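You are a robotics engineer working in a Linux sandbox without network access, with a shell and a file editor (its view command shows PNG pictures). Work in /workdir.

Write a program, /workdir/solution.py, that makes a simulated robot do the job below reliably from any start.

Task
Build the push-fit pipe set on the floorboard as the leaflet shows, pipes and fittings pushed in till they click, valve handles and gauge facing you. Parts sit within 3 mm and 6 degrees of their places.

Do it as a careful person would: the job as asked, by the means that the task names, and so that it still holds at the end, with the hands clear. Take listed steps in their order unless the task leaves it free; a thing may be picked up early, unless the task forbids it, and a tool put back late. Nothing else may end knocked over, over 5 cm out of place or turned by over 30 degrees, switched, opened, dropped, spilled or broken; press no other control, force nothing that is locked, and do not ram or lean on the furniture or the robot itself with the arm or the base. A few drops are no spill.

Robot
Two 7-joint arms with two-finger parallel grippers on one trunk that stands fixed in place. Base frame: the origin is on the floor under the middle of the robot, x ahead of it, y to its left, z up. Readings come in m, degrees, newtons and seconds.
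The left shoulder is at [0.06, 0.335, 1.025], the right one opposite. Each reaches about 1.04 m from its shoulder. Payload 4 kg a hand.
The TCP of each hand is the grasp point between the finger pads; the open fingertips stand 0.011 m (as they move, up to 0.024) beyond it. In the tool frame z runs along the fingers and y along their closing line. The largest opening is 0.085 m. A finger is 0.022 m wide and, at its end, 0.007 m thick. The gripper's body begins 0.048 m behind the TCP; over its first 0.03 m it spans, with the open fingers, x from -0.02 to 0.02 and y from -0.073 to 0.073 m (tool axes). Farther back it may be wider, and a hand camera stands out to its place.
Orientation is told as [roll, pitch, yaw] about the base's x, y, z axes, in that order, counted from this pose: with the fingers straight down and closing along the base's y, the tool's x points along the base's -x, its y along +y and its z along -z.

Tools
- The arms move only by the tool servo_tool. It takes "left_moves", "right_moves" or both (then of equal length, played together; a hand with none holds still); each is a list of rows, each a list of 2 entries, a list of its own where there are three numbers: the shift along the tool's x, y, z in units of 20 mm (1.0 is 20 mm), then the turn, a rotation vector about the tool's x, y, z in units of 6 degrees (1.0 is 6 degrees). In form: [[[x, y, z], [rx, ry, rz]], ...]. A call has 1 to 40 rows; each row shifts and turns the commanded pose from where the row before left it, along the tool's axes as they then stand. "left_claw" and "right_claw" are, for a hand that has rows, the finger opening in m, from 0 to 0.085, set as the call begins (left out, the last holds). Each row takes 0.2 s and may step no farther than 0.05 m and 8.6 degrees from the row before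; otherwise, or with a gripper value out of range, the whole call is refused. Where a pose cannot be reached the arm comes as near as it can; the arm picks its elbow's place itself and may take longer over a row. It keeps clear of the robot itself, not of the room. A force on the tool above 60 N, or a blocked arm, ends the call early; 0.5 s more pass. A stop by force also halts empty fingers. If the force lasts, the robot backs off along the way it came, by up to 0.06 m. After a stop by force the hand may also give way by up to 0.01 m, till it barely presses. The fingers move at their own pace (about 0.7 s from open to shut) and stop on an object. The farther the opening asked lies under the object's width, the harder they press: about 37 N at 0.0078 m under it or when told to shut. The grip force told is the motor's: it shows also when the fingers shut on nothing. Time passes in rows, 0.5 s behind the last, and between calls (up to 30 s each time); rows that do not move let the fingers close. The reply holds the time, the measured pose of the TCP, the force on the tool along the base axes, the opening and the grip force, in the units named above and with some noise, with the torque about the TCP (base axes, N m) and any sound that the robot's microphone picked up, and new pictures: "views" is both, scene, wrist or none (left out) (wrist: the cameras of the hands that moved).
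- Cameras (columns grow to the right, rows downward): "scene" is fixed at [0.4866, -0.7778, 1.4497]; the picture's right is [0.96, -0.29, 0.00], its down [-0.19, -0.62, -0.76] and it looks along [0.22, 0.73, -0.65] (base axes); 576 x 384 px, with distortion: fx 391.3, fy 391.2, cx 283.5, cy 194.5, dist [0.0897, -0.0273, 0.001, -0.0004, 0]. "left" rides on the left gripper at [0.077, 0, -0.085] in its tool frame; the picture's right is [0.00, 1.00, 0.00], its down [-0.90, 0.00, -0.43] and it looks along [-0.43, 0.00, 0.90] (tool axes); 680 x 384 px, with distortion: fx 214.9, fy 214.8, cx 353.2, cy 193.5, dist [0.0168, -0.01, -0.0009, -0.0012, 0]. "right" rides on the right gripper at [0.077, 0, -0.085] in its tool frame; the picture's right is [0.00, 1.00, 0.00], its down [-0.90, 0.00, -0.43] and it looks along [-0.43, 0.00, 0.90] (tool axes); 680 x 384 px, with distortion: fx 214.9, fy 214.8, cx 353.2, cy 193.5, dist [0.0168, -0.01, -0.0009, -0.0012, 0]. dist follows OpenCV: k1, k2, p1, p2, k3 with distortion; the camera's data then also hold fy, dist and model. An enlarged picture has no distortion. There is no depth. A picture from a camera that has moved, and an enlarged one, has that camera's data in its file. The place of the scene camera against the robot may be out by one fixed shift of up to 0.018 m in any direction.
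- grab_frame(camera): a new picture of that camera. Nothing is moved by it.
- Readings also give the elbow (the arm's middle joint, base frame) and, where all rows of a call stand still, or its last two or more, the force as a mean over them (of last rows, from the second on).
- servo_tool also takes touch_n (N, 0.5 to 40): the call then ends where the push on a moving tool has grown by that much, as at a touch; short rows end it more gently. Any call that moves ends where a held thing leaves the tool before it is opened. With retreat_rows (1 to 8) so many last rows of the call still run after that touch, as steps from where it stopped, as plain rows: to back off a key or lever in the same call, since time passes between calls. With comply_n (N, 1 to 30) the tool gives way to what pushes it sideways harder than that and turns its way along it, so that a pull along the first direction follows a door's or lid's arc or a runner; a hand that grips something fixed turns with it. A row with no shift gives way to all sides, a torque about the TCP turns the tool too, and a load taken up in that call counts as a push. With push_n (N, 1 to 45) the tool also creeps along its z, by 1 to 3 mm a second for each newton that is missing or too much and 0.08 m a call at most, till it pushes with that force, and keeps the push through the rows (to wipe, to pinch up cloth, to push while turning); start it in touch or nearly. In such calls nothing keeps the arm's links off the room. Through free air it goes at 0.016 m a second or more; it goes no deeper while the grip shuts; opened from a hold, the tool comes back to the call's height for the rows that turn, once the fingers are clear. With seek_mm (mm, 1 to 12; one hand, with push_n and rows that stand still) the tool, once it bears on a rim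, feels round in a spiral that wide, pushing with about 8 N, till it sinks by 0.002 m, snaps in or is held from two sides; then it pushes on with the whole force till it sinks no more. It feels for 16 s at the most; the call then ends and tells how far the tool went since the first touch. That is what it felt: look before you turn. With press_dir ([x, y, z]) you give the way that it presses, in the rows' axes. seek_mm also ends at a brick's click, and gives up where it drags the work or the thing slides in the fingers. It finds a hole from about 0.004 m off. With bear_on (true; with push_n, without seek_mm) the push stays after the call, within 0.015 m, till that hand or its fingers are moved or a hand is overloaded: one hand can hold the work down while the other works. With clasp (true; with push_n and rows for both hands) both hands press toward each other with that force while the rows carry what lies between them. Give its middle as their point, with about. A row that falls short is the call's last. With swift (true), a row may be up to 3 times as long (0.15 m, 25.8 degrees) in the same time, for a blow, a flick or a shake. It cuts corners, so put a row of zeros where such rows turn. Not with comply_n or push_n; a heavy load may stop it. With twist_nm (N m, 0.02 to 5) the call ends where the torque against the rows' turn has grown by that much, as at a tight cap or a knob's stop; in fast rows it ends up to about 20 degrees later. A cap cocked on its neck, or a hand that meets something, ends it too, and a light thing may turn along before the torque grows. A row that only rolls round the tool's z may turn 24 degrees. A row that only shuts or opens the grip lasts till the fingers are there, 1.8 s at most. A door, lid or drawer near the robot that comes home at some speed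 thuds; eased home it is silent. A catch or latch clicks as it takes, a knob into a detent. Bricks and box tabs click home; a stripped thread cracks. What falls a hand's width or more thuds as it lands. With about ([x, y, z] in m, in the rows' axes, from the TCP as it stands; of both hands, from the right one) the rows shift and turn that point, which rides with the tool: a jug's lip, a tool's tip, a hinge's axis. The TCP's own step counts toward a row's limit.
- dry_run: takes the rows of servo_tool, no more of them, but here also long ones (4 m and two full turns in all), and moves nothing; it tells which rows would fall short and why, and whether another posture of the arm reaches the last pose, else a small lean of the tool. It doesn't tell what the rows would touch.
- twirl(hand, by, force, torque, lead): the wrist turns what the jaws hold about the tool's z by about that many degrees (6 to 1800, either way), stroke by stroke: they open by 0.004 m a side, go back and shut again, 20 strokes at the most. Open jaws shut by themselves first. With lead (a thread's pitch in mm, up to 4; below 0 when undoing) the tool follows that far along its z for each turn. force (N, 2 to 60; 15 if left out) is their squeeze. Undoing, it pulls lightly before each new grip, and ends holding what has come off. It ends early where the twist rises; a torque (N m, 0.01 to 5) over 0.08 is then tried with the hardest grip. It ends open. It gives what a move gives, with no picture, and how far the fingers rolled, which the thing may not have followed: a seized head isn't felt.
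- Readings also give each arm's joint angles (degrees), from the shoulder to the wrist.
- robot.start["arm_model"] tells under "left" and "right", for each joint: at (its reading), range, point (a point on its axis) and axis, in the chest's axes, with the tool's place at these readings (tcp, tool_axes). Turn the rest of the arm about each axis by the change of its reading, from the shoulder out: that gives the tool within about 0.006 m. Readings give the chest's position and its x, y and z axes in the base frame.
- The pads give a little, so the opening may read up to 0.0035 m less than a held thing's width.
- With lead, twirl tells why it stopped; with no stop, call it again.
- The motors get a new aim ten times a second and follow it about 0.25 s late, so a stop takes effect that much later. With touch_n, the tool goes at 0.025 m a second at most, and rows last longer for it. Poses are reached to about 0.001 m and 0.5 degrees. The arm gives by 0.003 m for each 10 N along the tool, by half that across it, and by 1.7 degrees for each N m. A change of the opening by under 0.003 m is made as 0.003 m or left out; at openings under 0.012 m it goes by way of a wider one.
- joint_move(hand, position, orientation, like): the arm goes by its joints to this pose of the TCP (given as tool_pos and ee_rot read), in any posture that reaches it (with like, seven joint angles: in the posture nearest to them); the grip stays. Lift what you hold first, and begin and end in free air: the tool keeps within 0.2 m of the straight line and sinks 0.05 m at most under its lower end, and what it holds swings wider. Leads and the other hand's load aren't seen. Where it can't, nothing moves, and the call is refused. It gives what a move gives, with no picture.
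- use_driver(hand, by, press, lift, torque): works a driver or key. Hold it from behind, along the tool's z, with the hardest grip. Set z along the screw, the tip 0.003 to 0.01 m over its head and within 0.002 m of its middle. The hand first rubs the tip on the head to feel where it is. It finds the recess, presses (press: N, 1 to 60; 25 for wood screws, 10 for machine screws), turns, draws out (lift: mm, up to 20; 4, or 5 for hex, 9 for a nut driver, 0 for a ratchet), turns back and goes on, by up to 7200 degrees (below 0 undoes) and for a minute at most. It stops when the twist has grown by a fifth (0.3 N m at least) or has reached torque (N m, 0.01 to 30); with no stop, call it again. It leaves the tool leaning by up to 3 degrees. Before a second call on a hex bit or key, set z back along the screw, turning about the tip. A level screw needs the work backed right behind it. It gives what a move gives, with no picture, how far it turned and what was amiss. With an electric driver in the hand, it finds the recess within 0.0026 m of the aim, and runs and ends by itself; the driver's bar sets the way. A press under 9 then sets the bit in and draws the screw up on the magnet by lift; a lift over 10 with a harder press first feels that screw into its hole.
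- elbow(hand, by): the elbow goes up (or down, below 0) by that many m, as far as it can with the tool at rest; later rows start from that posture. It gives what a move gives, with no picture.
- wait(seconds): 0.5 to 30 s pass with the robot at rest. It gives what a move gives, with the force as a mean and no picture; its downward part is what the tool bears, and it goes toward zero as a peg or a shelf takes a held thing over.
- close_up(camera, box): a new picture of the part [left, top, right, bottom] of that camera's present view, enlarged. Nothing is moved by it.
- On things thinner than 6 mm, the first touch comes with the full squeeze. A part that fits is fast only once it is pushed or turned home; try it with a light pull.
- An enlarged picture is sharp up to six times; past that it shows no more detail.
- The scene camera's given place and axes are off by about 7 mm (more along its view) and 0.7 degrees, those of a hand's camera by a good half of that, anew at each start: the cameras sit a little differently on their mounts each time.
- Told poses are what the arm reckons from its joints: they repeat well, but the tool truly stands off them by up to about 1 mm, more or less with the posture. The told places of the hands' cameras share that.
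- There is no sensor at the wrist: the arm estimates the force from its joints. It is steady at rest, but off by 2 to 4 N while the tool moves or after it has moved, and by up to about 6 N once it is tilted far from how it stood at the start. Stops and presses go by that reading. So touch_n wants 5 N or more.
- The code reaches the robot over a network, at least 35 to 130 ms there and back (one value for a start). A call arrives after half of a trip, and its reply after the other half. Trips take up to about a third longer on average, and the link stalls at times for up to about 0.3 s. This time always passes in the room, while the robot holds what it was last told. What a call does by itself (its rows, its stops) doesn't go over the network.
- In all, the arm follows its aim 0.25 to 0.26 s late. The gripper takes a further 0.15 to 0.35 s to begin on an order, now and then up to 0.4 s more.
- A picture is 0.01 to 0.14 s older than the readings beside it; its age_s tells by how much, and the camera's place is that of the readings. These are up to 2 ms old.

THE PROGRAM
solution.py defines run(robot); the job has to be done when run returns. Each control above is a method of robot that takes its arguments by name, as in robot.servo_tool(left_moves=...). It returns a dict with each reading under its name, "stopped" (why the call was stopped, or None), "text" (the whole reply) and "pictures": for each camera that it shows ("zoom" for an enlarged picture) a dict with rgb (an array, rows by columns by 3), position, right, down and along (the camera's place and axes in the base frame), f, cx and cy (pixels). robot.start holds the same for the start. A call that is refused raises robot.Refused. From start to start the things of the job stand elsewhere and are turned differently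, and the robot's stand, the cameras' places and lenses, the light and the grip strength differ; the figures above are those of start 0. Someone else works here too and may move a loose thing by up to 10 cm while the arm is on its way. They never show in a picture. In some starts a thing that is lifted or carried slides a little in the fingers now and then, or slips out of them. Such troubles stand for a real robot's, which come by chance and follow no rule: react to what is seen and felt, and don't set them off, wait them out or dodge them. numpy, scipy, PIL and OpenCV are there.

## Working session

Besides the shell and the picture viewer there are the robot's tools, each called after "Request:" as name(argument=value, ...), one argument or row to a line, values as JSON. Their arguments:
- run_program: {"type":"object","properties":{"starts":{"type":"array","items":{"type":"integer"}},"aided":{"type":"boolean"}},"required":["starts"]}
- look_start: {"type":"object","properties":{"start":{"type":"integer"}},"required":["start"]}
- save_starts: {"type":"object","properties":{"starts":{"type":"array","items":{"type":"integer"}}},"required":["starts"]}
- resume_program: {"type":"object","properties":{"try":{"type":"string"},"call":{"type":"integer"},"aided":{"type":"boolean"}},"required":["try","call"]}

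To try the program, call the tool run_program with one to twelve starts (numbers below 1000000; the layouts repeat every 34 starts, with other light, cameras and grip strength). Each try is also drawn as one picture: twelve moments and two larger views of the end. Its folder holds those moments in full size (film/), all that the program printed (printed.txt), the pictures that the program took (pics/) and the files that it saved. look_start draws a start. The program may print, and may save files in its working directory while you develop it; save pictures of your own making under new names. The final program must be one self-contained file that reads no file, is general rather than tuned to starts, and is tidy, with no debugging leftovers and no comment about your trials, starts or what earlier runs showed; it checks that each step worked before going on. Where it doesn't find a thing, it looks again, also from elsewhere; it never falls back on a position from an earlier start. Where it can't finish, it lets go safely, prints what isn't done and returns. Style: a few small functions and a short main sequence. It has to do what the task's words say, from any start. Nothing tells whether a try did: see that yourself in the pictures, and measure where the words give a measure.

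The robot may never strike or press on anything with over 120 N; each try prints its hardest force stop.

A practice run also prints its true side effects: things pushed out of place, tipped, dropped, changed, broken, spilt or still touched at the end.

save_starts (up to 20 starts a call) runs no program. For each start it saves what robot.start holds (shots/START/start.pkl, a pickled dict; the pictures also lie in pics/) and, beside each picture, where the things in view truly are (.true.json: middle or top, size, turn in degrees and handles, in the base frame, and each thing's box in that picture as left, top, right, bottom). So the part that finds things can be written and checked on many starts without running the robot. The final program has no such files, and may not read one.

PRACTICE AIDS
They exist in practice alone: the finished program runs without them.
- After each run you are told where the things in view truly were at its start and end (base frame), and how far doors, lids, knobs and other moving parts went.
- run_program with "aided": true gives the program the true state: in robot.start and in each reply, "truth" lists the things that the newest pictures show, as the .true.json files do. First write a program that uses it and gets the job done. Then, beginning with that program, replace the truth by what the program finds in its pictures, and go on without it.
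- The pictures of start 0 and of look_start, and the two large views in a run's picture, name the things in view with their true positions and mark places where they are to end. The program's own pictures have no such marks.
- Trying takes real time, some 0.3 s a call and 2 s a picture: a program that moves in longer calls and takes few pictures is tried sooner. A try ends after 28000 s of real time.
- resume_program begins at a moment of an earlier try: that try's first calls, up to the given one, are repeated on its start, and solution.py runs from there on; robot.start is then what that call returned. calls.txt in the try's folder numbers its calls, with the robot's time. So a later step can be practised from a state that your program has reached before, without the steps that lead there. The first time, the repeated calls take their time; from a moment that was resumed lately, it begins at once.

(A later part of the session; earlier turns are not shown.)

```bash
cd /workdir && cat src/a_head.py src/e_arm.py src/f_bench.py
```

```text
"""Builds the push-fit pipe set on the floorboard, in the order of the leaflet.

Every thing is found by fitting the edges of a simple solid model to pictures from the hand
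cameras. Lengths are in m and angles in degrees; the models' measures are given in mm.
A pose is a 4 x 4 matrix. A part's frame has its origin at its foot, z up its axis and its
handle or dial towards -x.
"""
from collections import namedtuple
from contextlib import contextmanager
from copy import copy
from functools import cached_property, lru_cache
from itertools import islice, product

import cv2
import numpy as np
from scipy.spatial.transform import Rotation

MM = 0.001
UP = np.array([0.0, 0.0, 1.0])
inv = np.linalg.inv
norm = np.linalg.norm


class Trouble(Exception):
    """Something did not go as it should."""


@contextmanager
def tolerated():
    """Tells of a trouble and goes on."""
    try:
        yield
    except Trouble as trouble:
        print(trouble)


# ---------------------------------------------------------------- poses

def pose(at=(0, 0, 0), roll=0, pitch=0, yaw=0):
    T = np.eye(4)
    T[:3, :3] = Rotation.from_euler('xyz', [roll, pitch, yaw], degrees=True).as_matrix()
    T[:3, 3] = at
    return T


def apply(T, points):
    return np.asarray(points) @ T[:3, :3].T + T[:3, 3]


def shifted(T, by):
    T = T.copy()
    T[:3, 3] += by
    return T


def turned(T, rotvec, about):
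    """The pose turned about a point by a rotation vector (radians, outer axes)."""
    turn = np.eye(4)
    turn[:3, :3] = Rotation.from_rotvec(rotvec).as_matrix()
    return shifted(turn @ shifted(T, -about), about)


def turn_between(A, B):
    return Rotation.from_matrix(B[:3, :3] @ A[:3, :3].T).as_rotvec()


def angle_between(A, B):
    return np.degrees(norm(turn_between(A, B)))


def heading(v):
    return np.degrees(np.arctan2(v[1], v[0]))


def tilt(T):
    return np.degrees(np.arccos(np.clip(T[2, 2], -1, 1)))


def unit(v):
    return v / np.maximum(norm(v, axis=-1, keepdims=True), 1e-12)



# ---------------------------------------------------------------- an arm

STILL = [[0, 0, 0], [0, 0, 0]]


def rows_between(A, B, step):
    """The rows that take the tool straight from one pose to another."""
    poses = way(A, B, step)
    moves = [inv(before) @ after for before, after in zip(poses, poses[1:])]
    return [[(D[:3, 3] / 0.02).tolist(), (np.degrees(turn_between(np.eye(4), D)) / 6).tolist()]
            for D in moves]


class Arm:
    """One arm with its hand and camera.

    held is the thing in the hand, in the tool frame; parted is where the last one left the
    hand; balked are the poses at which the arm has had trouble.
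    """

    def __init__(self, robot, side):
        start = robot.start
        self.robot, self.side, self.outward = robot, side, 1 if side == 'left' else -1
        self.shoulder = (np.array(start['arm_model'][side]['point'][1]) @ start['chest axes']
                         + start['chest position'])
        self.lens, self.mount = start['pictures'][side], NOMINAL_MOUNT
        self.screens, self.wood = [], None
        self.held, self.parted, self.clicked, self.balked = None, None, False, []
        self.read(start)

    def read(self, reply):
        side = self.side
        self.tool = pose(reply[f'{side}_tool_pos'], *reply[f'{side}_ee_rot']) @ FINGERS_DOWN
        self.opening, self.joints = reply[f'{side}_grip_width'], reply[f'{side}_joint angles']
        self.stopped = reply['stopped']
        self.clicked |= 'snap' in reply['text']

    def call(self, control, **arguments):
        try:
            return getattr(self.robot, control)(**arguments)
        except self.robot.Refused as refusal:
            raise Trouble(f'{control} was refused: {refusal}') from refusal

    def balk(self, goal, why):
        self.balked.append(goal)
        raise Trouble(f'the {self.side} hand {why}')

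    @property
    def part(self):
        """The pose of the held part in the base frame."""
        return self.tool @ self.held.T

    @property
    def wound_up(self):
        return min(self.joints[1], self.joints[5]) < 5 or max(np.abs(self.joints[::2])) > 90

    def unwind(self):
        """Takes the plain posture, with the elbow up, where the tool stands."""
        turn = Rotation.from_matrix((self.tool @ FINGERS_DOWN)[:3, :3])
        with tolerated():
            self.read(self.call('joint_move', hand=self.side, position=self.tool[:3, 3].tolist(),
                                orientation=turn.as_euler('xyz', degrees=True).tolist(),
                                like=[0, 20, 0, 95, 0, 40, 0]))

    def servo(self, rows, claw=None, **how):
        if claw is not None:
            how[f'{self.side}_claw'] = float(np.clip(claw, 0, WIDEST))
        self.read(self.call('servo_tool', **{f'{self.side}_moves': rows}, **how))
        if self.held and (self.opening < self.held.kind.width - 8 * MM
                          or 'left the tool' in str(self.stopped)):
            name, self.parted, self.held = self.held.kind.name, self.tool[:3, 3], None
            raise Trouble(f'the {name} slipped out of the fingers')

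    def move(self, goal, step=0.035, **how):
        """Goes straight to the pose, through free air."""
        rows = rows_between(self.tool, goal, step) + [STILL] * 2
        for i in range(0, len(rows), 40):
            self.servo(rows[i:i + 40], **how)
            if self.stopped:
                self.balk(goal, f'was stopped: {self.stopped}')
        if norm(self.tool[:3, 3] - goal[:3, 3]) > 0.01 or angle_between(self.tool, goal) > 6:
            self.balk(goal, f'does not reach {np.round(goal[:3, 3], 2)}')

    def rise(self, by):
        self.move(shifted(self.tool, UP * by), step=0.02)

    def feel(self, goal):
        """Goes slowly towards the pose till it touches something: how far it stays short."""
        self.servo(rows_between(self.tool, goal, 0.005)[:40], touch_n=8)
        return norm(self.tool[:3, 3] - goal[:3, 3])

    def bear_down(self, force, rows=10, **how):
        self.servo([STILL] * rows, push_n=force, press_dir=(-self.tool[2, :3]).tolist(), **how)

    def press(self, *forces):
        """Presses straight down, giving way sideways, with one force after the other.

        It eases off at a click or after the last.
        """
        for force in forces:
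            if not self.clicked:
                self.bear_down(force, comply_n=3)
        self.bear_down(1, rows=5, comply_n=2)

    def set_fingers(self, opening):
        if self.held:
            self.parted, self.held = self.tool[:3, 3], None
        self.servo([STILL], claw=opening)

    def picture(self, point, size):
        """An enlarged picture round the point that is so many m high."""
        q = apply(inv(self.tool @ self.mount), point)
        full, f = np.array(self.lens['rgb'].shape[1::-1]), self.lens['f']
        half = full / 2 * np.clip(f * size / q[2] / full[1], 1 / 6, 1)
        middle = np.clip(q[:2] / q[2] * f + (self.lens['cx'], self.lens['cy']), half, full - half)
        box = np.round(np.r_[middle - half, middle + half]).astype(int).tolist()
        return self.call('close_up', camera=self.side, box=box)['pictures']['zoom']

    def look(self, point, size):
        screens = [(self.tool, hand_boxes(self.opening)), *self.screens]
        return View(self.picture(point, size), self.tool @ self.mount, screens, self.wood)

    def wake(self):
        """Brings the camera on top, over the bench, and finds how it sits on the hand."""
        goal = leaning((0.6, 0.3 * self.outward, max(self.tool[2, 3], 1.0)))
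        joints = self.robot.start['arm_model'][self.side]
        wound = joints['at'][-1] * np.dot(joints['axis'][-1], joints['tool_axes'][2])
        roll = (heading(goal[:3, 0] @ self.tool[:3, :3]) + wound + 180) % 360 - 180 - wound
        self.servo([[[0, 0, 0], [0, 0, roll / 6 / 16]]] * 16, claw=WIDEST)
        for back in (0, 0.03, -0.03):
            self.move(shifted(goal, (-back, 0, 0)))
            pictures = [self.picture(apply(self.tool, (0, y, -0.006)), size)
                        for y, size in ((0, 1), (-0.04, 0.046), (0.04, 0.046))]
            score, mount = camera_mount(pictures, self.opening)
            if score > 0.5:
                self.mount = mount
                return
        raise Trouble(f'the {self.side} camera does not show its own fingers')


# ---------------------------------------------------------------- the bench

OVERHEAD = 0.33  # the camera's height over the bench when it looks for parts
EITHER_SIDE = (-0.03, 0.06), (-0.09, -0.06)
DEPTH = 0.18  # how far the bench is free behind the board's middle


def find_board(arms):
    """The pose of the board's top, from the whole pictures of both hands."""
    for shift in ((0, 0, 0), (0.03, 0, 0.06), (-0.05, 0, -0.03)):
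        views = []
        for arm in arms:
            arm.move(shifted(arm.tool, shift))
            views.append(arm.look(apply(arm.tool @ arm.mount, UP), 9))
        x, y, height = views[0].eye
        starts = [slide(views[0], BOARD, pose((x + 0.1, y, height - depth), yaw=yaw), 1)[0]
                  for depth in np.geomspace(0.22, 0.48, 24) for yaw in range(-12, 13, 3)]
        score, T = best_of(fit(views, BOARD, start.T, (20, 20, 20, 0.01, 0.01, 5))
                           for start in sorted(starts, key=lambda start: -start.score)[:4])
        if score > 0.4:
            return T
    raise Trouble('the floorboard is not in sight')


def cells(points):
    """The places of these points on a map of the room that has a cell for each square cm."""
    return tuple(np.clip(np.round(points[:, :2] / 0.01).astype(int) + (0, 100), 0, 199).T)


class Bench:
    """What is known of the board, of the parts built on it and of the loose parts.

    Parts of the upset kinds may have fallen over.
    """

    def __init__(self, arms, steps):
        self.arms, self.steps, self.board = arms, steps, find_board(arms)
        self.built, self.loose, self.racks, self.upset = [], [], [], set()
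        views = self.tour((0, 0))
        self.board = fit(views, BOARD, self.board, (5, 5, 5, 0.01, 0.01, 1)).T
        for view in views:
            self.notice(view)
        self.racks = [rack for kinds in (PIPES, INSERTS, (LOOP,)) for rack in self.racks_of(kinds)]
        for arm in arms:
            arm.screens = [(self.board, BOARD.solids[1].core)]
            arm.screens += [(np.eye(4), rack.core) for rack in self.racks]

    @property
    def top(self):
        return self.board[2, 3] - BOARD_HEIGHT

    @property
    def wanted(self):
        return [step.kind for step in self.steps[len(self.built):]]

    @property
    def build(self):
        """The board with the parts on it, as one model in the base frame."""
        parts = [solid for thing in self.built for solid in thing.kind.model.solids_at(thing.T)]
        return Model(BOARD.solids_at(self.board) + parts)

    def racks_of(self, kinds):
        """The box that encloses the rack of these kinds, if they have been seen."""
        count = sum(kind in kinds for kind in self.wanted)
        things = [thing for thing in self.loose if thing.kind in kinds][:count]
        feet = [(thing.T @ solid.at)[:3, 3] for thing in things
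                for solid in thing.kind.model.solids if solid.at[2, 3] == 0]
        if feet:
            low, high = np.min(feet, axis=0) - 0.0185, np.max(feet, axis=0) + 0.0185
            low[2], high[2] = self.top, self.top + kinds[0].raised + kinds[0].sunk
            yield Block(low / MM, high / MM)

    def obstacles(self, but=None):
        loose = [skin_of(thing) for thing in self.loose if not (but and same(thing, but))]
        return np.vstack([self.build.skin, apply(self.board, LEAFLET_ROOM.skin),
                          *(rack.skin for rack in self.racks), *loose])

    def hop(self, arm, goal, **how):
        """Takes the hand up, across over all that is in between, and down to the pose."""
        points, relief = self.obstacles(), np.full((200, 200), self.top)
        np.maximum.at(relief, cells(points), points[:, 2])
        relief = cv2.dilate(relief, np.ones((9, 9), np.uint8))
        load = np.vstack([hand_points(arm.opening)] + ([skin_of(arm.held)] if arm.held else []))
        height = 0.018 + max((relief[cells(apply(T, load))] - load @ T[2, :3]).max()
                             for T in way(arm.tool, goal, 0.02))
        if height > arm.tool[2, 3] + 0.005:
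            arm.rise(height - arm.tool[2, 3])
        if height > goal[2, 3] + 0.005:
            arm.move(shifted(goal, UP * (height - goal[2, 3])), **how)
        arm.move(goal, **how)

    def park(self, arm):
        goal = leaning((0.6, 0.42 * arm.outward, self.top + 0.32))
        if norm(arm.tool[:3, 3] - goal[:3, 3]) > 0.02 or angle_between(arm.tool, goal) > 10:
            self.hop(arm, goal)
            if arm.wound_up:
                arm.unwind()

    def travel(self, arm, goal, **how):
        """Gets the other arm out of the way and takes this one to the pose."""
        self.park(next(other for other in self.arms if other is not arm))
        self.hop(arm, goal, **how)

    def overlook(self, point, offset=(-0.06, 0), size=0.3):
        """A view of the point, from high above a place that is so far off it."""
        arm = min(self.arms, key=lambda arm: norm(arm.shoulder - point))
        if arm.wound_up:
            self.park(arm)
        x, y = point[:2] + offset
        eye = np.clip(x, *self.board[0, 3] + (-0.2, 0.06)), y, self.top + OVERHEAD
        tool = leaning((0, 0, 0))
        self.travel(arm, shifted(tool, eye - apply(tool, arm.mount[:3, 3])), claw=WIDEST)
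        view = arm.look(point, size)
        arm.wood = view.wood
        return view

    def tour(self, offset):
        """Views of the whole bench on both sides of the board."""
        middle = np.r_[self.board[:2, 3] + offset, self.top]
        return [self.overlook(middle + (x, y * arm.outward, 0), (-0.08, 0)) for arm in self.arms
                for x, y in ((-0.06, 0.42), (0.1, 0.42), (0.1, 0.2), (-0.06, 0.2))]

    def standing(self, view, kind):
        """The loose parts of this kind that stand in the view."""
        model, build = kind.model.but(low=kind.sunk), self.build
        for guess in standing_guesses(view, kind, self.top + kind.raised):
            crown = apply(guess, ring(kind.width / 2, kind.height))
            if (guess[0, 3] < self.board[0, 3] + DEPTH and view.tint(model, guess) > 0.2
                    and build.shows(crown, view.eye).mean() > 0.7):
                reach = 0.012 if kind is LOOP else 0.004
                score, T = locate(view, model, [guess], reach, at_rest(kind, 20))
                yield Thing(kind, T, score * min(1, view.tint(model, T) / 0.7))

    def notice(self, view):
        """Brings the list of loose parts up to date: those of them that the view shows."""
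        def top(thing):
            return apply(thing.T, UP * thing.kind.height)

        def faded(thing):
            in_sight = view.sees(np.array([middle_of(thing), top(thing)])).all()
            return thing._replace(score=thing.score * (0.85 if in_sight else 1))

        seen = [thing for kind in dict.fromkeys(self.wanted) for thing in self.standing(view, kind)]
        seen = sift(seen, lambda a, b: norm(view.project(top(a)) - view.project(top(b))) < 8)
        self.loose = sift(seen + [faded(thing) for thing in self.loose], overlap)
        return [thing for thing in seen if any(same(thing, other) for other in self.loose)]

    def forget(self, thing):
        self.loose = [other for other in self.loose if not same(thing, other)]

    def study(self, kind, point):
        """The loose part of this kind, if any, that two close looks show at this point."""
        views = [self.overlook(point, offset, 0.1 + 0.8 * kind.size) for offset in EITHER_SIDE]
        thing = examine(views, kind, point)
        built = any(norm(middle_of(other) - middle_of(thing)) < 0.008 for other in self.built)
        if thing.score > 0.5 and not built:
            self.forget(thing)
            self.loose.append(thing)
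            yield thing

    def comb(self, kind, views, near):
        """The parts of this kind that are found where the views show its colour."""
        axes = np.arange(-0.21, DEPTH, 0.004), np.arange(-0.62, 0.62, 0.004), np.r_[-52:40:7] * MM
        grid = apply(self.board, np.stack(np.meshgrid(*axes, indexing='ij'), -1))
        known = [apply(self.board, LEAFLET_ROOM.skin), *map(skin_of, self.loose + self.built)]
        likely = sorted(islice(blots(views, kind, known, grid), 15),
                        key=lambda blot: (0.15 + norm((blot[0] - near)[:2])) / blot[1])
        for point, _ in likely[:5]:
            yield from self.study(kind, point)

    def hunt(self, kind, point):
        """The parts of this kind, fallen over or not, that have newly come near this point."""
        point = np.r_[point[:2], self.top]
        yield from self.comb(kind, [self.overlook(point, side, 0.4) for side in EITHER_SIDE], point)

    def search(self, kind, near):
        """Looks ever wider for loose parts of this kind, by choice those near this point."""
        def ranked(things):
            return sorted((thing for thing in things if thing.kind is kind), key=lambda thing:
                          0.3 * norm(middle_of(thing) - near) - min(thing.score, 0.7))

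        for arm in self.arms:
            point, arm.parted = arm.parted, None
            if point is not None:
                yield from self.hunt(kind, point)
        for offset in (None, (0, 0), (0.04, 0.07), (-0.04, -0.07)):
            views = self.tour(offset) if offset else []
            for view in views:
                self.notice(view)
            for known in ranked(self.loose):
                for thing in ranked(self.notice(self.overlook(known.T[:3, 3]))):
                    if kind in self.upset:
                        yield from self.study(kind, middle_of(thing))
                    if kind not in self.upset or (kind.sunk and thing.score > 0.6):
                        yield thing
                self.forget(known)
                yield from self.hunt(kind, middle_of(known))
            if views:
                yield from self.comb(kind, views, near)
```

```bash
cd /workdir && cat src/c_parts.py src/g_plan.py
```

```text
# ---------------------------------------------------------------- the parts and the leaflet

def ring(radius, z):
    return circle(radius, z, radius / 2)[:, :3]


class Kind:
    """A kind of part, with its measures in mm.

    The pads close on its width, from a wider gape, and reach down to one of the heights grips.
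    In a rack, its foot is raised over the bench and sunk under the rack's top. It is let go with
    drop left to fall. Between the pads it may turn about its three axes by some play, in degrees.
    Its marks are spots that tell its two ends apart.
    """

    def __init__(self, name, solids, spots, width, height, grips, raised=0, sunk=0, drop=0,
                 clicks=True, faces=False, play=(0.5, 2, 0.05), marks=()):
        self.name, self.clicks, self.faces, self.play = name, clicks, faces, play
        self.model = Model(solids, spots, 1 + faces, pivot=(0, 0, (grips[0] + height) / 2))
        self.marked = Model(solids, marks)
        self.colour = spots[0][0].replace('white', 'plain')
        self.grips, self.middle = np.array(grips) * MM, UP * height / 2 * MM
        self.width, self.gape, self.height, self.size, self.raised, self.sunk, self.drop = (
            np.array([width, width + 16, height, max(width, height), raised, sunk, drop]) * MM)


def pipe(size, colour, r, bore, length):
    body = Lathe([(0, 0), (r, 0), (r, length), (bore, length), (bore, 3), (0, 3)],
                 [(r, length - 0.5), (bore, length - 0.8), (r, 35.6), (r, 33.9), (r, 2.8),
                  (r - 1, 0), (bore - 0.1, 3)],
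                 [(r, 3, length - 1)])
    spots = [(colour, np.vstack([ring(r - 0.9, z) for z in (length - 0.9, length - 20, 28)])),
             ('plain', ring(r - 3, 1.1))]
    return Kind(f'{size} {colour} pipe', [body], spots, 2 * r, length, [length - 36], 6, 22,
                marks=[('dark', ring(r, 34.75))])


def collar(size, hole, r):
    body = Lathe([(hole + 1.6, 0), (r, 0), (r, 8), (r - 2, 11), (hole, 11), (hole, 2)],
                 [(hole + 0.15, 11), (r - 2, 11), (r, 7.6), (r, 0), (hole, 2.4), (hole + 1.6, 0)],
                 [(r, 0, 8)])
    spots = [('plain', np.r_[ring(hole + 5, 11), ring(hole + 5, 0)])]
    return Kind(f'{size} collar', [body], spots, 2 * r, 11, [1.5], clicks=False)


def insert(size, stem, r):
    body = Lathe([(0, 0), (stem - 1.2, 0), (stem, 2), (stem, 26), (r, 26), (r, 27.2),
                  (r - 0.7, 28.5), (0, 28.5)],
                 [(stem - 1.35, 28.5), (r, 27.2), (r, 26), (stem, 19.7), (stem, 17.8),
                  (stem, 2), (stem - 1.2, 0)],
                 [(stem, 2, 26)])
    spots = [('white', np.r_[ring(stem + 0.3, 28.5), ring(stem, 13), ring(2, 0)])]
    return Kind(f'{size} insert', [body], spots, 2 * r, 28.5, [19.5], 8, 8, 7.5,
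                clicks=False, play=(0.5, 1, 0.05))


def stop_end():
    body = Lathe([(0, 20), (7.8, 20), (7.8, 3.1), (10, 0), (14, 0), (14, 20), (13.1, 20),
                  (13.1, 26), (9, 31), (0, 31)],
                 [(9, 31), (13.1, 26), (14, 20), (14, 4.2), (13.9, 1), (13.9, 0), (10, 0),
                  (7.8, 3.1)],
                 [(13.95, 1, 19), (13.1, 20, 26)])
    spots = [('white', np.r_[ring(5, 31), ring(11, 28.6), ring(14, 12), ring(12, 0)])]
    return Kind('stop end', [body], spots, 28, 31, [4, 13])


def valve(colour):
    body = Lathe([(0, 23), (11.6, 23), (11.6, 3.3), (14, 0), (17.5, 0), (17.5, 24), (15.6, 24),
                  (15.6, 50), (17.5, 50), (17.5, 72), (14, 72), (11.6, 68.3), (11.6, 49), (0, 49)],
                 [(17.4, 72), (14, 72), (11.6, 68.3), (17.5, 70), (17.5, 66.9), (17.3, 50),
                  (17.5, 24), (17.4, 4.1), (17.4, 1.1), (17.3, 0), (14, 0), (11.6, 3.3)],
                 [(17.45, 1, 23), (15.6, 25, 49), (17.45, 51, 71)])
    handle = Lathe([(0, 21), (4.8, 21), (4.8, 51), (0, 51)], [(5, 50.6), (5, 21.4)],
                   [(5.2, 23, 49)], pose((-26.8 * MM, 0, 0)))
    spots = [('plain', np.r_[ring(15.7, 72), ring(17.5, 58), ring(17.5, 14), ring(15.7, 0)]),
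             (colour, np.r_[ring(2, 51), ring(4.8, 44), ring(4.8, 28), ring(2, 21)] - [27, 0, 0])]
    return Kind(f'{colour} valve', [body, handle], spots, 35, 72, [44, 60],
                faces=True, play=(0.5, 2, 4))


def gauge_loop():
    dial = pose((11 * MM, 0, 89 * MM), pitch=-90)
    gauge = Lathe([(0, 0), (21.3, 0), (21.3, 22), (0, 22)], [(21.2, 0), (19.1, 22)],
                  [(21.3, 1, 21)], dial)
    bar = Lathe([(0, 0), (11, 0), (11, 33), (12, 33), (12, 59), (11, 59), (11, 92), (0, 92)],
                [(11.5, 33), (11.5, 59)], [(10.8, 10, 32), (12.1, 33, 59), (10.8, 60, 82)],
                pose((0, 46 * MM, 45 * MM), roll=90))
    legs = [Lathe([(0, 0), (11, 0), (11, 26), (12, 26), (12, 29), (11, 29), (11, 45), (0, 45)],
                  [(12, 29), (11, 1)], [(10.95, 1, 26)], pose((0, y * MM, 0))) for y in (-43, 43)]
    spots = [('copper', [(x, y, 45 + z) for y in (-32, -22, 22, 32)
                         for x, z in ((-11, 0), (-7.8, 7.8), (0, 11), (7.8, 7.8), (11, 0))]),
             ('white', apply(dial, ring(11, 22) * MM) / MM),
             ('dark', apply(dial, ring(11, 0) * MM) / MM)]
    return Kind('gauge loop', [gauge, bar, *legs], spots, 43, 110, [68], 6, 14,
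                faces=True, play=(3, 2, 1))


HOLES = (118, 43, -43, -118)
BOARD_HEIGHT = 58 * MM
BOARD = Model([Block((-48, -168, -58), (48, 168, -12)),
               Block((-40, -165, -58), (40, 165, 0),
                     [[(40 * s, -165, 0), (40 * s, 165, 0)] for s in (-1, 1)]
                     + [[(-40, 165 * s, 0), (40, 165 * s, 0)] for s in (-1, 1)],
                     [(0, y, 0, r) for y, r in zip(HOLES, (9.5, 13, 13, 9.5))]
                     + [(x, y, 1, 4) for x in (-27, 27) for y in (-154, 154)])])
LEAFLET_ROOM = Model([Block((180, -260, -58), (185, 210, 30)),
                      Block((210, -260, 30), (215, 210, 130)),
                      Block((240, -260, 130), (245, 210, 240))])

PIPES = (pipe('thin', 'red', 7.5, 5.65, 88), pipe('wide', 'red', 11, 8.75, 112),
         pipe('wide', 'blue', 11, 8.75, 112), pipe('thin', 'blue', 7.5, 5.65, 88))
COLLARS = collar('thin', 8.05, 20.5), collar('wide', 11.55, 24)
INSERTS = insert('thin', 5.35, 7.3), insert('wide', 8.5, 10.8)
STOP_END, VALVES, LOOP = stop_end(), (valve('red'), valve('blue')), gauge_loop()

Step = namedtuple('Step', 'kind seat depth host')


def leaflet():
    """The steps in their order, all in the board's frame.

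    Each has a part, its seat, how deep that lies under the mouth that it enters, and what shows
    of the parts that take it.
    """
    def step(kind, y, depth, hosts):
        mouth = max((host.seat[2, 3] + host.kind.height for host in hosts), default=0)
        solids = [solid for host in hosts for solid in host.kind.model.solids_at(host.seat)]
        shown = max((host.seat[2, 3] + host.depth + 0.012 * (host.kind in PIPES)
                     for host in hosts), default=0)
        host = Model(solids, pivot=(0, y, mouth / MM), low=shown) if hosts else BOARD
        return Step(kind, pose((0, y * MM, mouth - depth * MM)), depth * MM, host)

    pipes = [step(kind, y, 34, []) for kind, y in zip(PIPES, HOLES)]
    sizes = list(zip((0, 1, 1, 0), HOLES, pipes))
    collars = [step(COLLARS[i], y, below.kind.height / MM - 34, [below]) for i, y, below in sizes]
    inserts = [step(INSERTS[i], y, 26, [below]) for i, y, below in sizes]
    stop_ends = [step(STOP_END, HOLES[i], 19.5, [inserts[i]]) for i in (0, 3)]
    valves = [step(kind, HOLES[i], 23, [inserts[i]]) for i, kind in zip((1, 2), VALVES)]
    return pipes + collars + inserts + stop_ends + valves + [step(LOOP, 0, 21.5, valves)]


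# ---------------------------------------------------------------- choosing a grasp

LEANS = 25, 35, 45, 15, 55, 5
HEADINGS = sorted(range(-90, 91, 15), key=abs)
SWEEP = 0.06  # how far the fingers go when they push a part along

Plan = namedtuple('Plan', 'cost arm T grasp aim', defaults=[None] * 4)


def cheapest(plans, extra, best=Plan(np.inf)):
    """The plan that costs least, with an extra cost that is reckoned only where it may matter."""
    for plan in sorted(plans, key=lambda plan: plan.cost):
        if plan.cost < best.cost:
            plan = plan._replace(cost=plan.cost + extra(plan))
            best = plan if plan.cost < best.cost else best
    return best


def over(value, limit=0):
    return max(0, value - limit)


def strain(arm, tool):
    """Grows where the arm, coming down to this pose, is stretched, folded or twisted."""
    lean, yaw, roll = stance(tool)
    wrist = apply(tool, (0, 0, -0.31)) - arm.shoulder
    far = max(norm(wrist), norm(wrist + UP * 0.1))
    reach = over(far, 0.69) + 8 * over(far, 0.73) + over(0.3, norm(wrist))
    balks = sum(norm(T[:2, 3] - tool[:2, 3]) < 0.1 and angle_between(T, tool) < 20
                for T in arm.balked)
    return (reach / 0.004 + abs(yaw) / 30 + over(abs(yaw), 105) + abs(roll) / 8
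            + 5 * (over(lean, 70.5) + over(-40.5, lean)) + over(0, lean) / 15 + 4 * balks)


def cramp(bench, points, tool, opening, margin):
    """Grows where the hand, coming down to this pose, gets near the bench or the points."""
    lowest = apply(tool, hand_points(opening))[:, 2].min()
    points = points[(points[:, 2] > lowest) & (norm(points - tool[:3, 3], axis=1) < 0.33)]
    room = min(clearance(shifted(tool, UP * up), opening, points) for up in (0, 0.01, 0.02, 0.04))
    return (over(margin, room) + 4 * over(0.002, room) + 5 * over(bench.top + 0.001, lowest)) / MM


def seating(bench, arm, step, grasp):
    """The best of the poses that the part may have in its seat, when it is held by this grasp."""
    kind, points = step.kind, bench.build.skin
    poses = [bench.board @ step.seat @ pose(yaw=yaw) for yaw in HEADINGS[:1 if kind.faces else 7]]
    return cheapest((Plan(strain(arm, T @ grasp), arm, T, grasp) for T in poses), lambda plan:
                    cramp(bench, points, shifted(plan.T, UP * kind.drop) @ grasp, kind.gape, 0.004))


def spins(T):
    """Turns round a part's axis, beginning with one at which the pads close level."""
    return heading(T[2, :3] + (0.01, 0, 0)) + np.arange(0, 360, 15)


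def direct_plans(bench, step, thing):
    """The ways to take a standing part such that it can be fitted as it is held."""
    kind = thing.kind
    yaws = (0, -30, 30) if kind in VALVES else (0,)
    for arm, lean, grip, yaw in product(bench.arms, LEANS, kind.grips, yaws):
        tool = leaning((0, 0, 0), lean)
        corner = apply(tool, (-0.011, 0, fingertip(kind.width)))
        grasp = pose(yaw=yaw) @ shifted(tool, ((lean - 40) / 5 * MM, 0, grip) - corner)
        cost = (0.4 * LEANS.index(lean) + 1.5 * (grip > kind.grips[0])
                + 5 * abs(arm.shoulder[1] - thing.T[1, 3]) + seating(bench, arm, step, grasp).cost)
        for spin in [0] if kind.faces else spins(thing.T):
            T = thing.T @ pose(yaw=spin)
            yield Plan(cost + strain(arm, T @ grasp), arm, T, grasp, 'fit')


def resting_poses(kind, grasp):
    """The turns in which a part so held may be put down, each with the work that it leaves."""
    square = pose(yaw=-90 - heading(grasp[:3, 1]))
    for tip, yaw in product(range(-70, 71, 10) if kind in COLLARS else (0, -90, 90), HEADINGS):
        R = pose(yaw=yaw) @ pose(pitch=tip) @ square
        if kind in COLLARS:
            yield abs(tip) / 10, R
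        elif tip:
            yield 10 + abs(heading(-R[:3, 2])) / 10, R
        else:
            yield kind.faces * over(abs(heading(R[:3, 0])), 30) / 10, R


def rescue_plans(bench, thing):
    """The ways to take a part of any tilt, in order to put it down better."""
    kind, T = thing.kind, thing.T
    holds = [kind.model.pivot, kind.middle, 2 * kind.middle - kind.model.pivot]
    for spin, lean in product((0, 180) if kind is LOOP else spins(T), range(-180, 180, 10)):
        turn = pose(yaw=spin) @ leaning((0, 0, 0), lean)
        if (np.abs(stance(T @ turn) - (15, 0, 0)) > (55, 105, 25)).any():
            continue
        pad = np.array([0, 0, fingertip(kind.width) - 0.012])
        to_corner = np.array([-0.011 * np.sign((T @ turn)[2, 0]), 0, 0.012])
        for arm in bench.arms:
            spot = apply(bench.board, (-0.1, 0.25 * arm.outward, -0.03))
            left = min(work + strain(arm, shifted(R @ turn, spot))
                       for work, R in resting_poses(kind, turn))
            left += 5 * abs(arm.shoulder[1] - T[1, 3])
            for (i, hold), share in product(enumerate(holds[:1 if kind is LOOP else 3]),
                                            (0, 0.4, 0.6, 0.75)):
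                grasp = shifted(turn, hold - apply(turn, pad + share * to_corner))
                cost = 8 + left + i + 4 * share + strain(arm, T @ grasp)
                yield Plan(cost, arm, T, grasp, 'right')


def sweep_plans(bench, points, thing, reluctance):
    """The ways to push a part along, with the shut fingers set behind it, at T, facing it."""
    axis = apply(thing.T, np.outer((0, 1, 2), thing.kind.middle))
    for course in range(0, 360, 15):
        T = pose(middle_of(thing), yaw=course)
        x, y, z = apply(inv(T), skin_of(thing)).T
        T = T @ pose((x[np.abs(y) < 0.015].min() - 0.016, 0, 0.6 * z.min()))
        path = np.vstack([axis + share * SWEEP * T[:3, 0] for share in (0.2, 0.5, 0.9)])[:, :2]
        gaps = norm(path[:, None] - points[:, :2], axis=2).min(1)
        beyond = np.maximum(np.abs(path - bench.board[:2, 3] + (0.05, 0)) - (0.09, 0.5), 0)
        cost = reluctance + np.mean(0.3 / (gaps + 0.005) + beyond.sum(1) / 0.002)
        for arm, lean, yaw in product(bench.arms, range(-30, 61, 15), HEADINGS):
            tool = leaning(T[:3, 3] + UP * abs(lean) / 7 * MM, lean, yaw) @ pose(UP * -fingertip(0))
            yield Plan(cost + strain(arm, tool) + abs(lean) / 30, arm, T, inv(T) @ tool, 'sweep')


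def gape(kind, plan):
    """How wide the fingers are set for this plan."""
    return {'fit': kind.gape, 'right': kind.gape - 0.008, 'sweep': 0}[plan.aim]


def plan_for(bench, step, thing, reluctance):
    """Whether the thing is best taken to be fitted or to be righted, or swept free, and how."""
    def extra(plan):
        tool, opening = plan.T @ plan.grasp, gape(thing.kind, plan)
        if plan.aim != 'sweep':
            return cramp(bench, points, tool, opening, 0.007)
        tools = [shifted(tool, share * SWEEP * plan.T[:3, 0]) for share in (0, 0.5, 1)]
        return (cramp(bench, skin_of(thing), tool, opening, 0.002)
                + max(cramp(bench, others, T, opening, 0.004) for T in tools))

    points, others = bench.obstacles(), bench.obstacles(but=thing)
    best = cheapest(direct_plans(bench, step, thing) if tilt(thing.T) < 30 else [], extra)
    if best.cost > 15:
        best = cheapest(rescue_plans(bench, thing), extra, best)
    if best.aim != 'fit' and best.cost > reluctance:
        best = cheapest(sweep_plans(bench, others, thing, reluctance), extra, best)
    return best


def resting_place(bench, arm):
    """The pose, on a free spot of the bench, in which the held part is best put down."""
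    kind, grasp, points, plans = arm.held.kind, inv(arm.held.T), bench.obstacles(), []
    spots = apply(bench.board, [(x, y * arm.outward, 0.001 - BOARD_HEIGHT)
                                for x in (-0.11, -0.07, -0.02) for y in np.arange(0, 0.5, 0.06)])
    tolls = [over(0.06 + kind.size / 2, norm(points[:, :2] - spot[:2], axis=1).min()) / 0.003
             + norm(spot - arm.part[:3, 3]) / 0.15 + (bench.board[0, 3] - spot[0]) / 0.05
             for spot in spots]
    for work, R in resting_poses(kind, grasp):
        foot = apply(R, kind.model.skin)[:, 2].min()
        fall = over(foot, apply(R @ grasp, hand_points(kind.width))[:, 2].min() - 0.002)
        for spot, toll in zip(spots, tolls):
            T = shifted(R, spot - apply(R, kind.middle) * (1, 1, 0) + UP * (fall - foot))
            plans.append(Plan(work + toll + fall / MM + strain(arm, T @ grasp), arm, T, grasp))
    return cheapest(plans, lambda plan: cramp(bench, points, plan.T @ grasp, kind.gape, 0.015)).T
```

```bash
cd /workdir && cat src/d_vision.py src/d_wfind.py
```

```text
# ---------------------------------------------------------------- seeing

HUES = {'wood': (0, 0), 'plain': (-0.11, -0.22), 'red': (0.65, -0.16), 'blue': (-0.48, -0.66),
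        'copper': (0.27, 0.09)}

Match = namedtuple('Match', 'score T')


def best_of(matches):
    return max(matches, key=lambda match: match.score)


class View:
    """An undistorted picture with the pose of its camera.

    Screens are what stands in its way, the hand first, each a pose and some boxes. Colours are
    judged against the tones of the bench's wood.
    """
    WAYS = 8

    def __init__(self, picture, camera, screens=(), wood=None):
        self.rgb, self.camera, self.screens = picture['rgb'], camera, screens
        self.f, self.centre = picture['f'], np.array([picture['cx'], picture['cy']])
        self.eye, self.size = camera[:3, 3], np.array(self.rgb.shape[1::-1])
        red, green, blue = cv2.split(np.log(self.rgb.astype(np.float32) + 20))
        self.tones = cv2.GaussianBlur(
            cv2.merge([(red + green + blue) / 3, red - green, green - blue]), (0, 0), 0.8)
        self.wood = np.median(self.tones, axis=(0, 1)) if wood is None else wood

    def shrunk(self, scale):
        rgb = cv2.resize(self.rgb, None, fx=scale, fy=scale, interpolation=cv2.INTER_AREA)
        cx, cy = (self.centre + 0.5) * scale - 0.5
        picture = dict(rgb=rgb, f=self.f * scale, cx=cx, cy=cy)
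        return View(picture, self.camera, self.screens, self.wood)

    def project(self, points):
        q = apply(inv(self.camera), points)
        return q[..., :2] / np.maximum(q[..., 2:], 0.01) * self.f + self.centre

    def ground(self, pixels, z):
        """Where the rays through these pixels meet the height z."""
        flat = (np.asarray(pixels) - self.centre) / self.f
        rays = np.concatenate([flat, np.ones_like(flat[..., :1])], -1) @ self.camera[:3, :3].T
        return self.eye + rays * (z - self.eye[2]) / np.minimum(rays[..., 2:], -1e-3)

    def sees(self, points):
        pixels = self.project(points)
        seen = ((pixels > 3) & (pixels < self.size - 4)).all(-1)
        for T, boxes in self.screens:
            eye, P = apply(inv(T), self.eye), apply(inv(T), points)
            sides = (boxes - eye) / (P - eye + 1e-12)[:, None, None]
            enter, leave = sides.min(2).max(2), sides.max(2).min(2)
            seen &= ~((enter < leave) & (enter > 0) & (enter < 0.99)).any(1)
        return seen

    @cached_property
    def colours(self):
        """For each colour, the pixels that have it."""
        light, *hue = np.moveaxis(self.tones - self.wood, -1, 0)
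        nearest = np.argmin([np.hypot(hue[0] - a, hue[1] - b) for a, b in HUES.values()], axis=0)
        masks = {name: nearest == i for i, name in enumerate(HUES)}
        return {**masks, 'white': masks['plain'] & (light > -0.4), 'dark': light < -0.4}

    def likeness(self, colour, shapes):
        """How like the colour each pixel is; 0 on the fingers and on these shapes of points."""
        hue = np.float32(HUES[colour])
        unlike = norm(self.tones[..., 1:] - self.wood[1:] - hue, axis=-1) / norm(hue)
        like = np.maximum(1 - unlike, 0)
        tool, boxes = self.screens[0]
        fingers = [apply(tool, list(product(*box.T))) for box in boxes if box[0, 2] > -0.07]
        for points in shapes + fingers:
            cv2.fillConvexPoly(like, cv2.convexHull(self.project(points).astype(np.int32)), 0)
        return like

    def tint(self, model, T):
        """The share of the model's spots that have their colour; 0 if too few are in sight."""
        shares = []
        for colour, spots in model.spots:
            points = apply(T, spots[model.shows(spots, apply(inv(T), self.eye))])
            u, v = np.round(self.project(points[self.sees(points)])).astype(int).T
            if len(u) >= 3:
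                shares.append(self.colours[colour][v, u].mean())
        return min(shares) if len(shares) >= model.needs else 0

    def patches(self, colour, z, gap):
        """Middle and heading of each patch of the colour, taken to be at the height z."""
        scale = self.f / (self.eye[2] - z)
        mask = cv2.medianBlur(self.colours[colour].astype(np.uint8), 3)
        joined = cv2.dilate(mask, np.ones((int(gap * scale) + 1,) * 2, np.uint8))
        labels = cv2.connectedComponents(joined)[1] * mask
        areas = np.bincount(labels.ravel())[1:] / scale ** 2
        for label in np.flatnonzero((areas > 100 * MM ** 2) & (areas < 6000 * MM ** 2)) + 1:
            points = self.ground(np.argwhere(labels == label)[:, ::-1], z)
            yield points.mean(0), heading(np.linalg.eigh(np.cov(points.T))[1][:, -1])

    @cached_property
    def slopes(self):
        gx, gy = (cv2.Sobel(self.tones, -1, i, 1 - i, scale=1 / 8) for i in (1, 0))
        return cv2.merge([(gx * gx).sum(2), (gx * gy).sum(2), (gy * gy).sum(2)])

    @staticmethod
    def contrast(slopes, nx, ny):
        """Strength of the edge that has this normal, less what runs across it."""
        xx, xy, yy = np.moveaxis(slopes, -1, 0)
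        along = np.maximum(xx * nx * nx + 2 * xy * nx * ny + yy * ny * ny, 0)
        return np.maximum(np.sqrt(along) - 1.5 * np.sqrt(np.maximum(xx + yy - along, 0)), 0)

    @cached_property
    def edge_maps(self):
        maps = []
        for a in np.arange(self.WAYS) * np.pi / self.WAYS:
            g = self.contrast(self.slopes, float(np.cos(a)), float(np.sin(a)))
            g = cv2.dilate(g * g / (g * g + 0.02 ** 2), np.ones((3, 3), np.uint8))
            maps.append(cv2.GaussianBlur(g, (0, 0), 1.0))
        return np.array(maps)

    def outline(self, model, T):
        """The model's edge points in sight at the pose T, and their directions, in its frame.

        They are thinned where the picture crowds them.
        """
        eye = apply(inv(T), self.eye)
        points, ways = model.edges(eye)
        rays = points - eye
        share = (norm(np.cross(ways, unit(rays)), axis=1) * self.sees(apply(T, points))
                 * np.minimum(1, 0.6 * MM * self.f / norm(rays, axis=1)))
        kept = np.diff(np.floor(np.cumsum(share)), prepend=0) > 0
        return points[kept], ways[kept]

    def trace(self, outline, T):
        """Pixels and normals of an outline."""
        points, ways = outline
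        pixels = self.project(apply(T, points))
        way = unit(self.project(apply(T, points + 0.1 * MM * ways)) - pixels)
        return pixels, way[:, ::-1] * [1, -1]

    def nearest_edges(self, pixels, normals, reach):
        """How far along each normal the likeliest edge lies, and how sure that edge is."""
        s = np.arange(-reach - 1.0, reach + 1.5)
        grid = (pixels[:, None] + s[:, None] * normals[:, None]).astype(np.float32)
        g = self.contrast(cv2.remap(self.slopes, grid, None, cv2.INTER_LINEAR),
                          normals[:, :1], normals[:, 1:])
        before, at, after = g[:, :-2], g[:, 1:-1], g[:, 2:]
        sure = (at > before) * (at >= after) * at ** 2 / (at ** 2 + 0.012 ** 2)
        offsets = s[1:-1] + (after - before) / np.maximum(4 * at - 2 * before - 2 * after, 1e-9)
        best = np.arange(len(g)), (sure * at ** 0.25 * np.exp(-(s[1:-1] / reach) ** 2)).argmax(1)
        return np.clip(offsets[best], -reach, reach), sure[best]


def slide(view, model, T, reach, count=1):
    """The level shifts of the pose, within reach, at which the model's edges match best."""
    outline = view.outline(model, T)
    if len(outline[0]) < 12:
        return [Match(0.0, T)]
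    pixels, normals = view.trace(outline, T)
    middle = apply(T, outline[0].mean(0))
    r = int(np.clip(reach * view.f / norm(middle - view.eye), 1, 350))
    ways = np.round(np.arctan2(normals[:, 1], normals[:, 0]) / np.pi * view.WAYS).astype(int)
    votes = np.zeros((2 * r + 1, 2 * r + 1), np.float32)
    for (u, v), way in zip(np.round(pixels).astype(int), ways % view.WAYS):
        patch = view.edge_maps[way, max(v - r, 0):v + r + 1, max(u - r, 0):u + r + 1]
        top, left = max(r - v, 0), max(r - u, 0)
        votes[top:top + patch.shape[0], left:left + patch.shape[1]] += patch
    matches = []
    for _ in range(count):
        _, most, _, where = cv2.minMaxLoc(votes)
        cv2.circle(votes, where, 8, 0, -1)
        there = view.ground(view.project(middle) + where - r, middle[2])
        matches.append(Match(most / len(pixels), shifted(T, there - middle)))
    return matches


def fit(views, model, T, give, near=None, reaches=(5, 3, 2, 2)):
    """Draws the pose onto the pictures' edges; the score is the share of the edges that match.

    give tells how far the pose may well be from near (or from T), in mm along its three axes
    and in degrees about them.
    """
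    near = T if near is None else near
    axes = np.kron(np.eye(2), near[:3, :3])
    stiff = axes / np.r_[np.array(give[:3]) * MM, np.radians(give[3:])] ** 2 @ axes.T
    for reach in reaches:
        outlines = [(view, view.outline(model, T)) for view in views]
        outlines = [(view, outline) for view, outline in outlines if len(outline[0]) >= 12]
        if not outlines:
            return Match(0.0, T)
        for _ in range(3):
            pivot = apply(T, model.pivot)
            pulls = [edge_pulls(view, outline, T, pivot, reach) for view, outline in outlines]
            J, offsets, sure = map(np.concatenate, zip(*pulls))
            w = sure / (1 + (3 * offsets / reach) ** 2) / reach ** 2
            off = np.r_[pivot - apply(near, model.pivot), turn_between(near, T)]
            step = np.linalg.solve(J.T * w @ J + stiff, J.T * w @ offsets - stiff @ off)
            T = shifted(turned(T, step[3:], pivot), step[:3])
    return Match(float(np.mean(sure * np.exp(-(offsets / 1.5) ** 4))), T)


def edge_pulls(view, outline, T, pivot, reach):
    """For each point of an outline: how it moves with the pose, its miss, and how sure that is."""
    pixels, normals = view.trace(outline, T)
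    points = apply(T, outline[0])
    q = apply(inv(view.camera), points)
    pull = np.c_[normals, -(normals * q[:, :2]).sum(1) / q[:, 2]] * view.f / q[:, 2:]
    pull = pull @ view.camera[:3, :3].T
    return np.c_[pull, np.cross(points - pivot, pull)], *view.nearest_edges(pixels, normals, reach)


def locate(view, model, guesses, reach, give):
    """The model's best match within reach of any of these poses, the first being likeliest."""
    starts = [slide(view, model, T, reach)[0] for T in guesses]
    starts[1:] = sorted(starts[1:], key=lambda start: -start.score)[:3]
    return best_of(fit([view], model, start.T, give, guesses[0]) for start in starts)


def wiggle(views, model, match, give, near=None):
    """The best fit from the match, also when turned a little about each axis that gives."""
    for axis, degrees in zip(np.eye(3), give[3:]):
        turns = [match.T[:3, :3] @ axis * np.radians(k * degrees) for k in (-2, -1, 1, 2)]
        starts = [turned(match.T, turn, apply(match.T, model.pivot)) for turn in turns]
        if degrees > 1:
            match = best_of([match] + [fit(views, model, T, give, near) for T in starts])
    return match


def camera_mount(pictures, opening):
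    """The camera's true pose in the tool frame, from a picture and close-ups of the open pads."""
    pads, tool = pad_edges(opening), leaning((0, 0, 0))
    wide, *close = [View(picture, tool @ NOMINAL_MOUNT) for picture in pictures]
    give = (10, 10, 10, 0.6, 0.6, 0.6)
    guesses = [shifted(tool, UP * dz * MM) for dz in sorted(range(-16, 17, 2), key=abs)]
    rough = locate(wide, pads, guesses, 0.014, give)
    score, T = fit(close, pads, rough.T, give, tool, (4, 3, 2, 2, 2))
    return Match(score, inv(T) @ tool @ NOMINAL_MOUNT)


# ---------------------------------------------------------------- finding parts

Thing = namedtuple('Thing', 'kind T score')


def middle_of(thing):
    return apply(thing.T, thing.kind.middle)


def skin_of(thing):
    return apply(thing.T, thing.kind.model.skin)


def at_rest(kind, sideways):
    """How a fit may move a part whose tilt is known."""
    return sideways, sideways, 1.5, 0.02, 0.02, kind.play[2]


def overlap(a, b):
    return norm((middle_of(a) - middle_of(b))[:2]) < 0.4 * (a.kind.width + b.kind.width)


def same(a, b):
    return a.kind is b.kind and overlap(a, b)


def sift(things, rivals):
    """The things that are likely and have no likelier rival, the surest first."""
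    kept = []
    for thing in sorted(things, key=lambda thing: -thing.score):
        if thing.score > 0.4 and not any(rivals(thing, other) for other in kept):
            kept.append(thing)
    return kept


def facing(views, kind, T):
    """A valve's pose, turned so that its handle is where its colour shows, or else under it."""
    return max((T @ pose(yaw=yaw) for yaw in range(0, 360, 12)),
               key=lambda T: sum(view.tint(kind.model, T) for view in views) + 0.1 * T[2, 0])


def overturned(kind, T):
    return T @ pose(2 * kind.middle, roll=180)


def standing_guesses(view, kind, foot):
    """Poses at which a part of this kind may stand upright in the view."""
    if kind is LOOP:
        return [pose((*middle[:2], foot), yaw=along + side) for side in (-90, 90)
                for middle, along in view.patches('copper', foot + 0.045, 0.03)]
    lid = kind.model.but(low=kind.height - 5.5 * MM)
    under = pose(view.ground(view.size / 2, foot + kind.height) - UP * kind.height)
    guesses = [T for score, T in slide(view, lid, under, 1, count=8) if score > 0.3]
    return [facing([view], kind, T) for T in guesses] if kind.faces else guesses


def blots(views, kind, known, grid):
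    """Points of the grid, likeliest first, where the kind's colour shows on no known shape."""
    blur = np.sqrt(kind.width * kind.height) / norm(grid[1, 0, 0] - grid[0, 0, 0]) / 3
    total, count = 0, 0
    for view in views:
        pixels = view.project(grid)
        u, v = np.moveaxis(np.clip(np.round(pixels), 0, view.size - 1).astype(int), -1, 0)
        inside = ((pixels > 0) & (pixels < view.size)).all(-1)
        like = view.likeness(kind.colour, known)[v, u]
        blot = cv2.GaussianBlur(like, (0, 0), blur) - cv2.GaussianBlur(like, (0, 0), 3 * blur)
        total, count = total + blot * inside, count + inside
    strength, points = (total / np.maximum(count, 2)).ravel(), grid.reshape(-1, 3)
    while strength.max() > 0.04:
        best = strength.argmax()
        yield points[best], strength[best]
        strength[norm(points[:, :2] - points[best, :2], axis=1) < 0.01 + kind.size / 2] = 0


def attitudes(kind):
    """Turns that cover the ways in which a part may come to rest, the upright ones first."""
    pitches = (0, 30, -30, 60, -60, 85, -85, 105, -105) if kind is LOOP else (12, 30, 50, 70, 90)
    return [pose(), pose(pitch=180)] + [pose(pitch=pitch, yaw=yaw)
                                        for pitch in pitches for yaw in range(0, 360, 12)]


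def judged(views, kind, match):
    """The match as a thing, trusted less where it is mostly hidden or has the wrong colours."""
    face_down = match.T[2, 0] > 0.97
    tint = max(view.tint(kind.model.but(needs=1) if face_down else kind.model, match.T)
               for view in views)
    shown = min(view.sees(apply(match.T, kind.model.skin)).mean() for view in views)
    return Thing(kind, match.T, match.score * min(1, tint / 0.7) * min(1, shown / 0.5))


def fluted(view, T):
    """How much the upper rim of a valve waves in and out twelve times, as its foot's rim does."""
    rim = circle(VALVES[0].width / 2, VALVES[0].height)
    offsets, sure = view.nearest_edges(*view.trace((rim[:, :3], rim[:, 3:]), T), 3)
    return abs(np.mean(sure * offsets * np.exp(12j * np.arctan2(rim[:, 1], rim[:, 0]))))


def examine(views, kind, middle):
    """The likeliest pose, of any tilt, of a part that the views show near this point."""
    coarse = [view.shrunk(min(1, 60 / kind.size * norm(view.eye - middle) / view.f))
              for view in views]
    solids = kind.model.solids[:1] if kind in VALVES else kind.model.solids
    body = kind.model.but(solids=solids, spots=kind.model.spots[:1], needs=1)
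    give = (10, 10, 10, 15, 15, 15 if kind.faces else 0.05)

    def refined(T):
        ray = unit(apply(T, kind.middle) - views[0].eye)
        T = max((shifted(T, ray * depth * MM) for depth in range(-30, 31, 5)),
                key=lambda T: slide(coarse[1], body, T, 0)[0].score)
        T = fit(coarse, body, T, give, reaches=(4, 3, 2)).T
        T = facing(views, kind, T) if kind in VALVES else T
        return judged(views, kind, fit(views, kind.model, T, give))

    starts = [slide(coarse[0], body, shifted(R, middle - apply(R, kind.middle)), kind.size / 2)[0]
              for R in attitudes(kind)]
    starts[2:] = sorted(starts[2:], key=lambda start:
                        -start.score * (1 + min(coarse[0].tint(body, start.T), 0.7)))[:15]
    thing = best_of(refined(start.T) for start in starts)
    flips = [fit(views, kind.model, overturned(kind, thing.T) @ pose(UP * along * MM), give)
             for along in (-2, 0, 2)]
    thing = max([thing] + [judged(views, kind, flip) for flip in flips], key=lambda thing:
                thing.score + 0.03 * thing.T[2, 2]
                + 0.25 * sum(view.tint(kind.marked, thing.T) for view in views))
    if kind in VALVES and tilt(thing.T) < 45 and min(fluted(view, thing.T) for view in views) > 0.2:
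        return thing._replace(T=overturned(kind, thing.T))
    return thing
```

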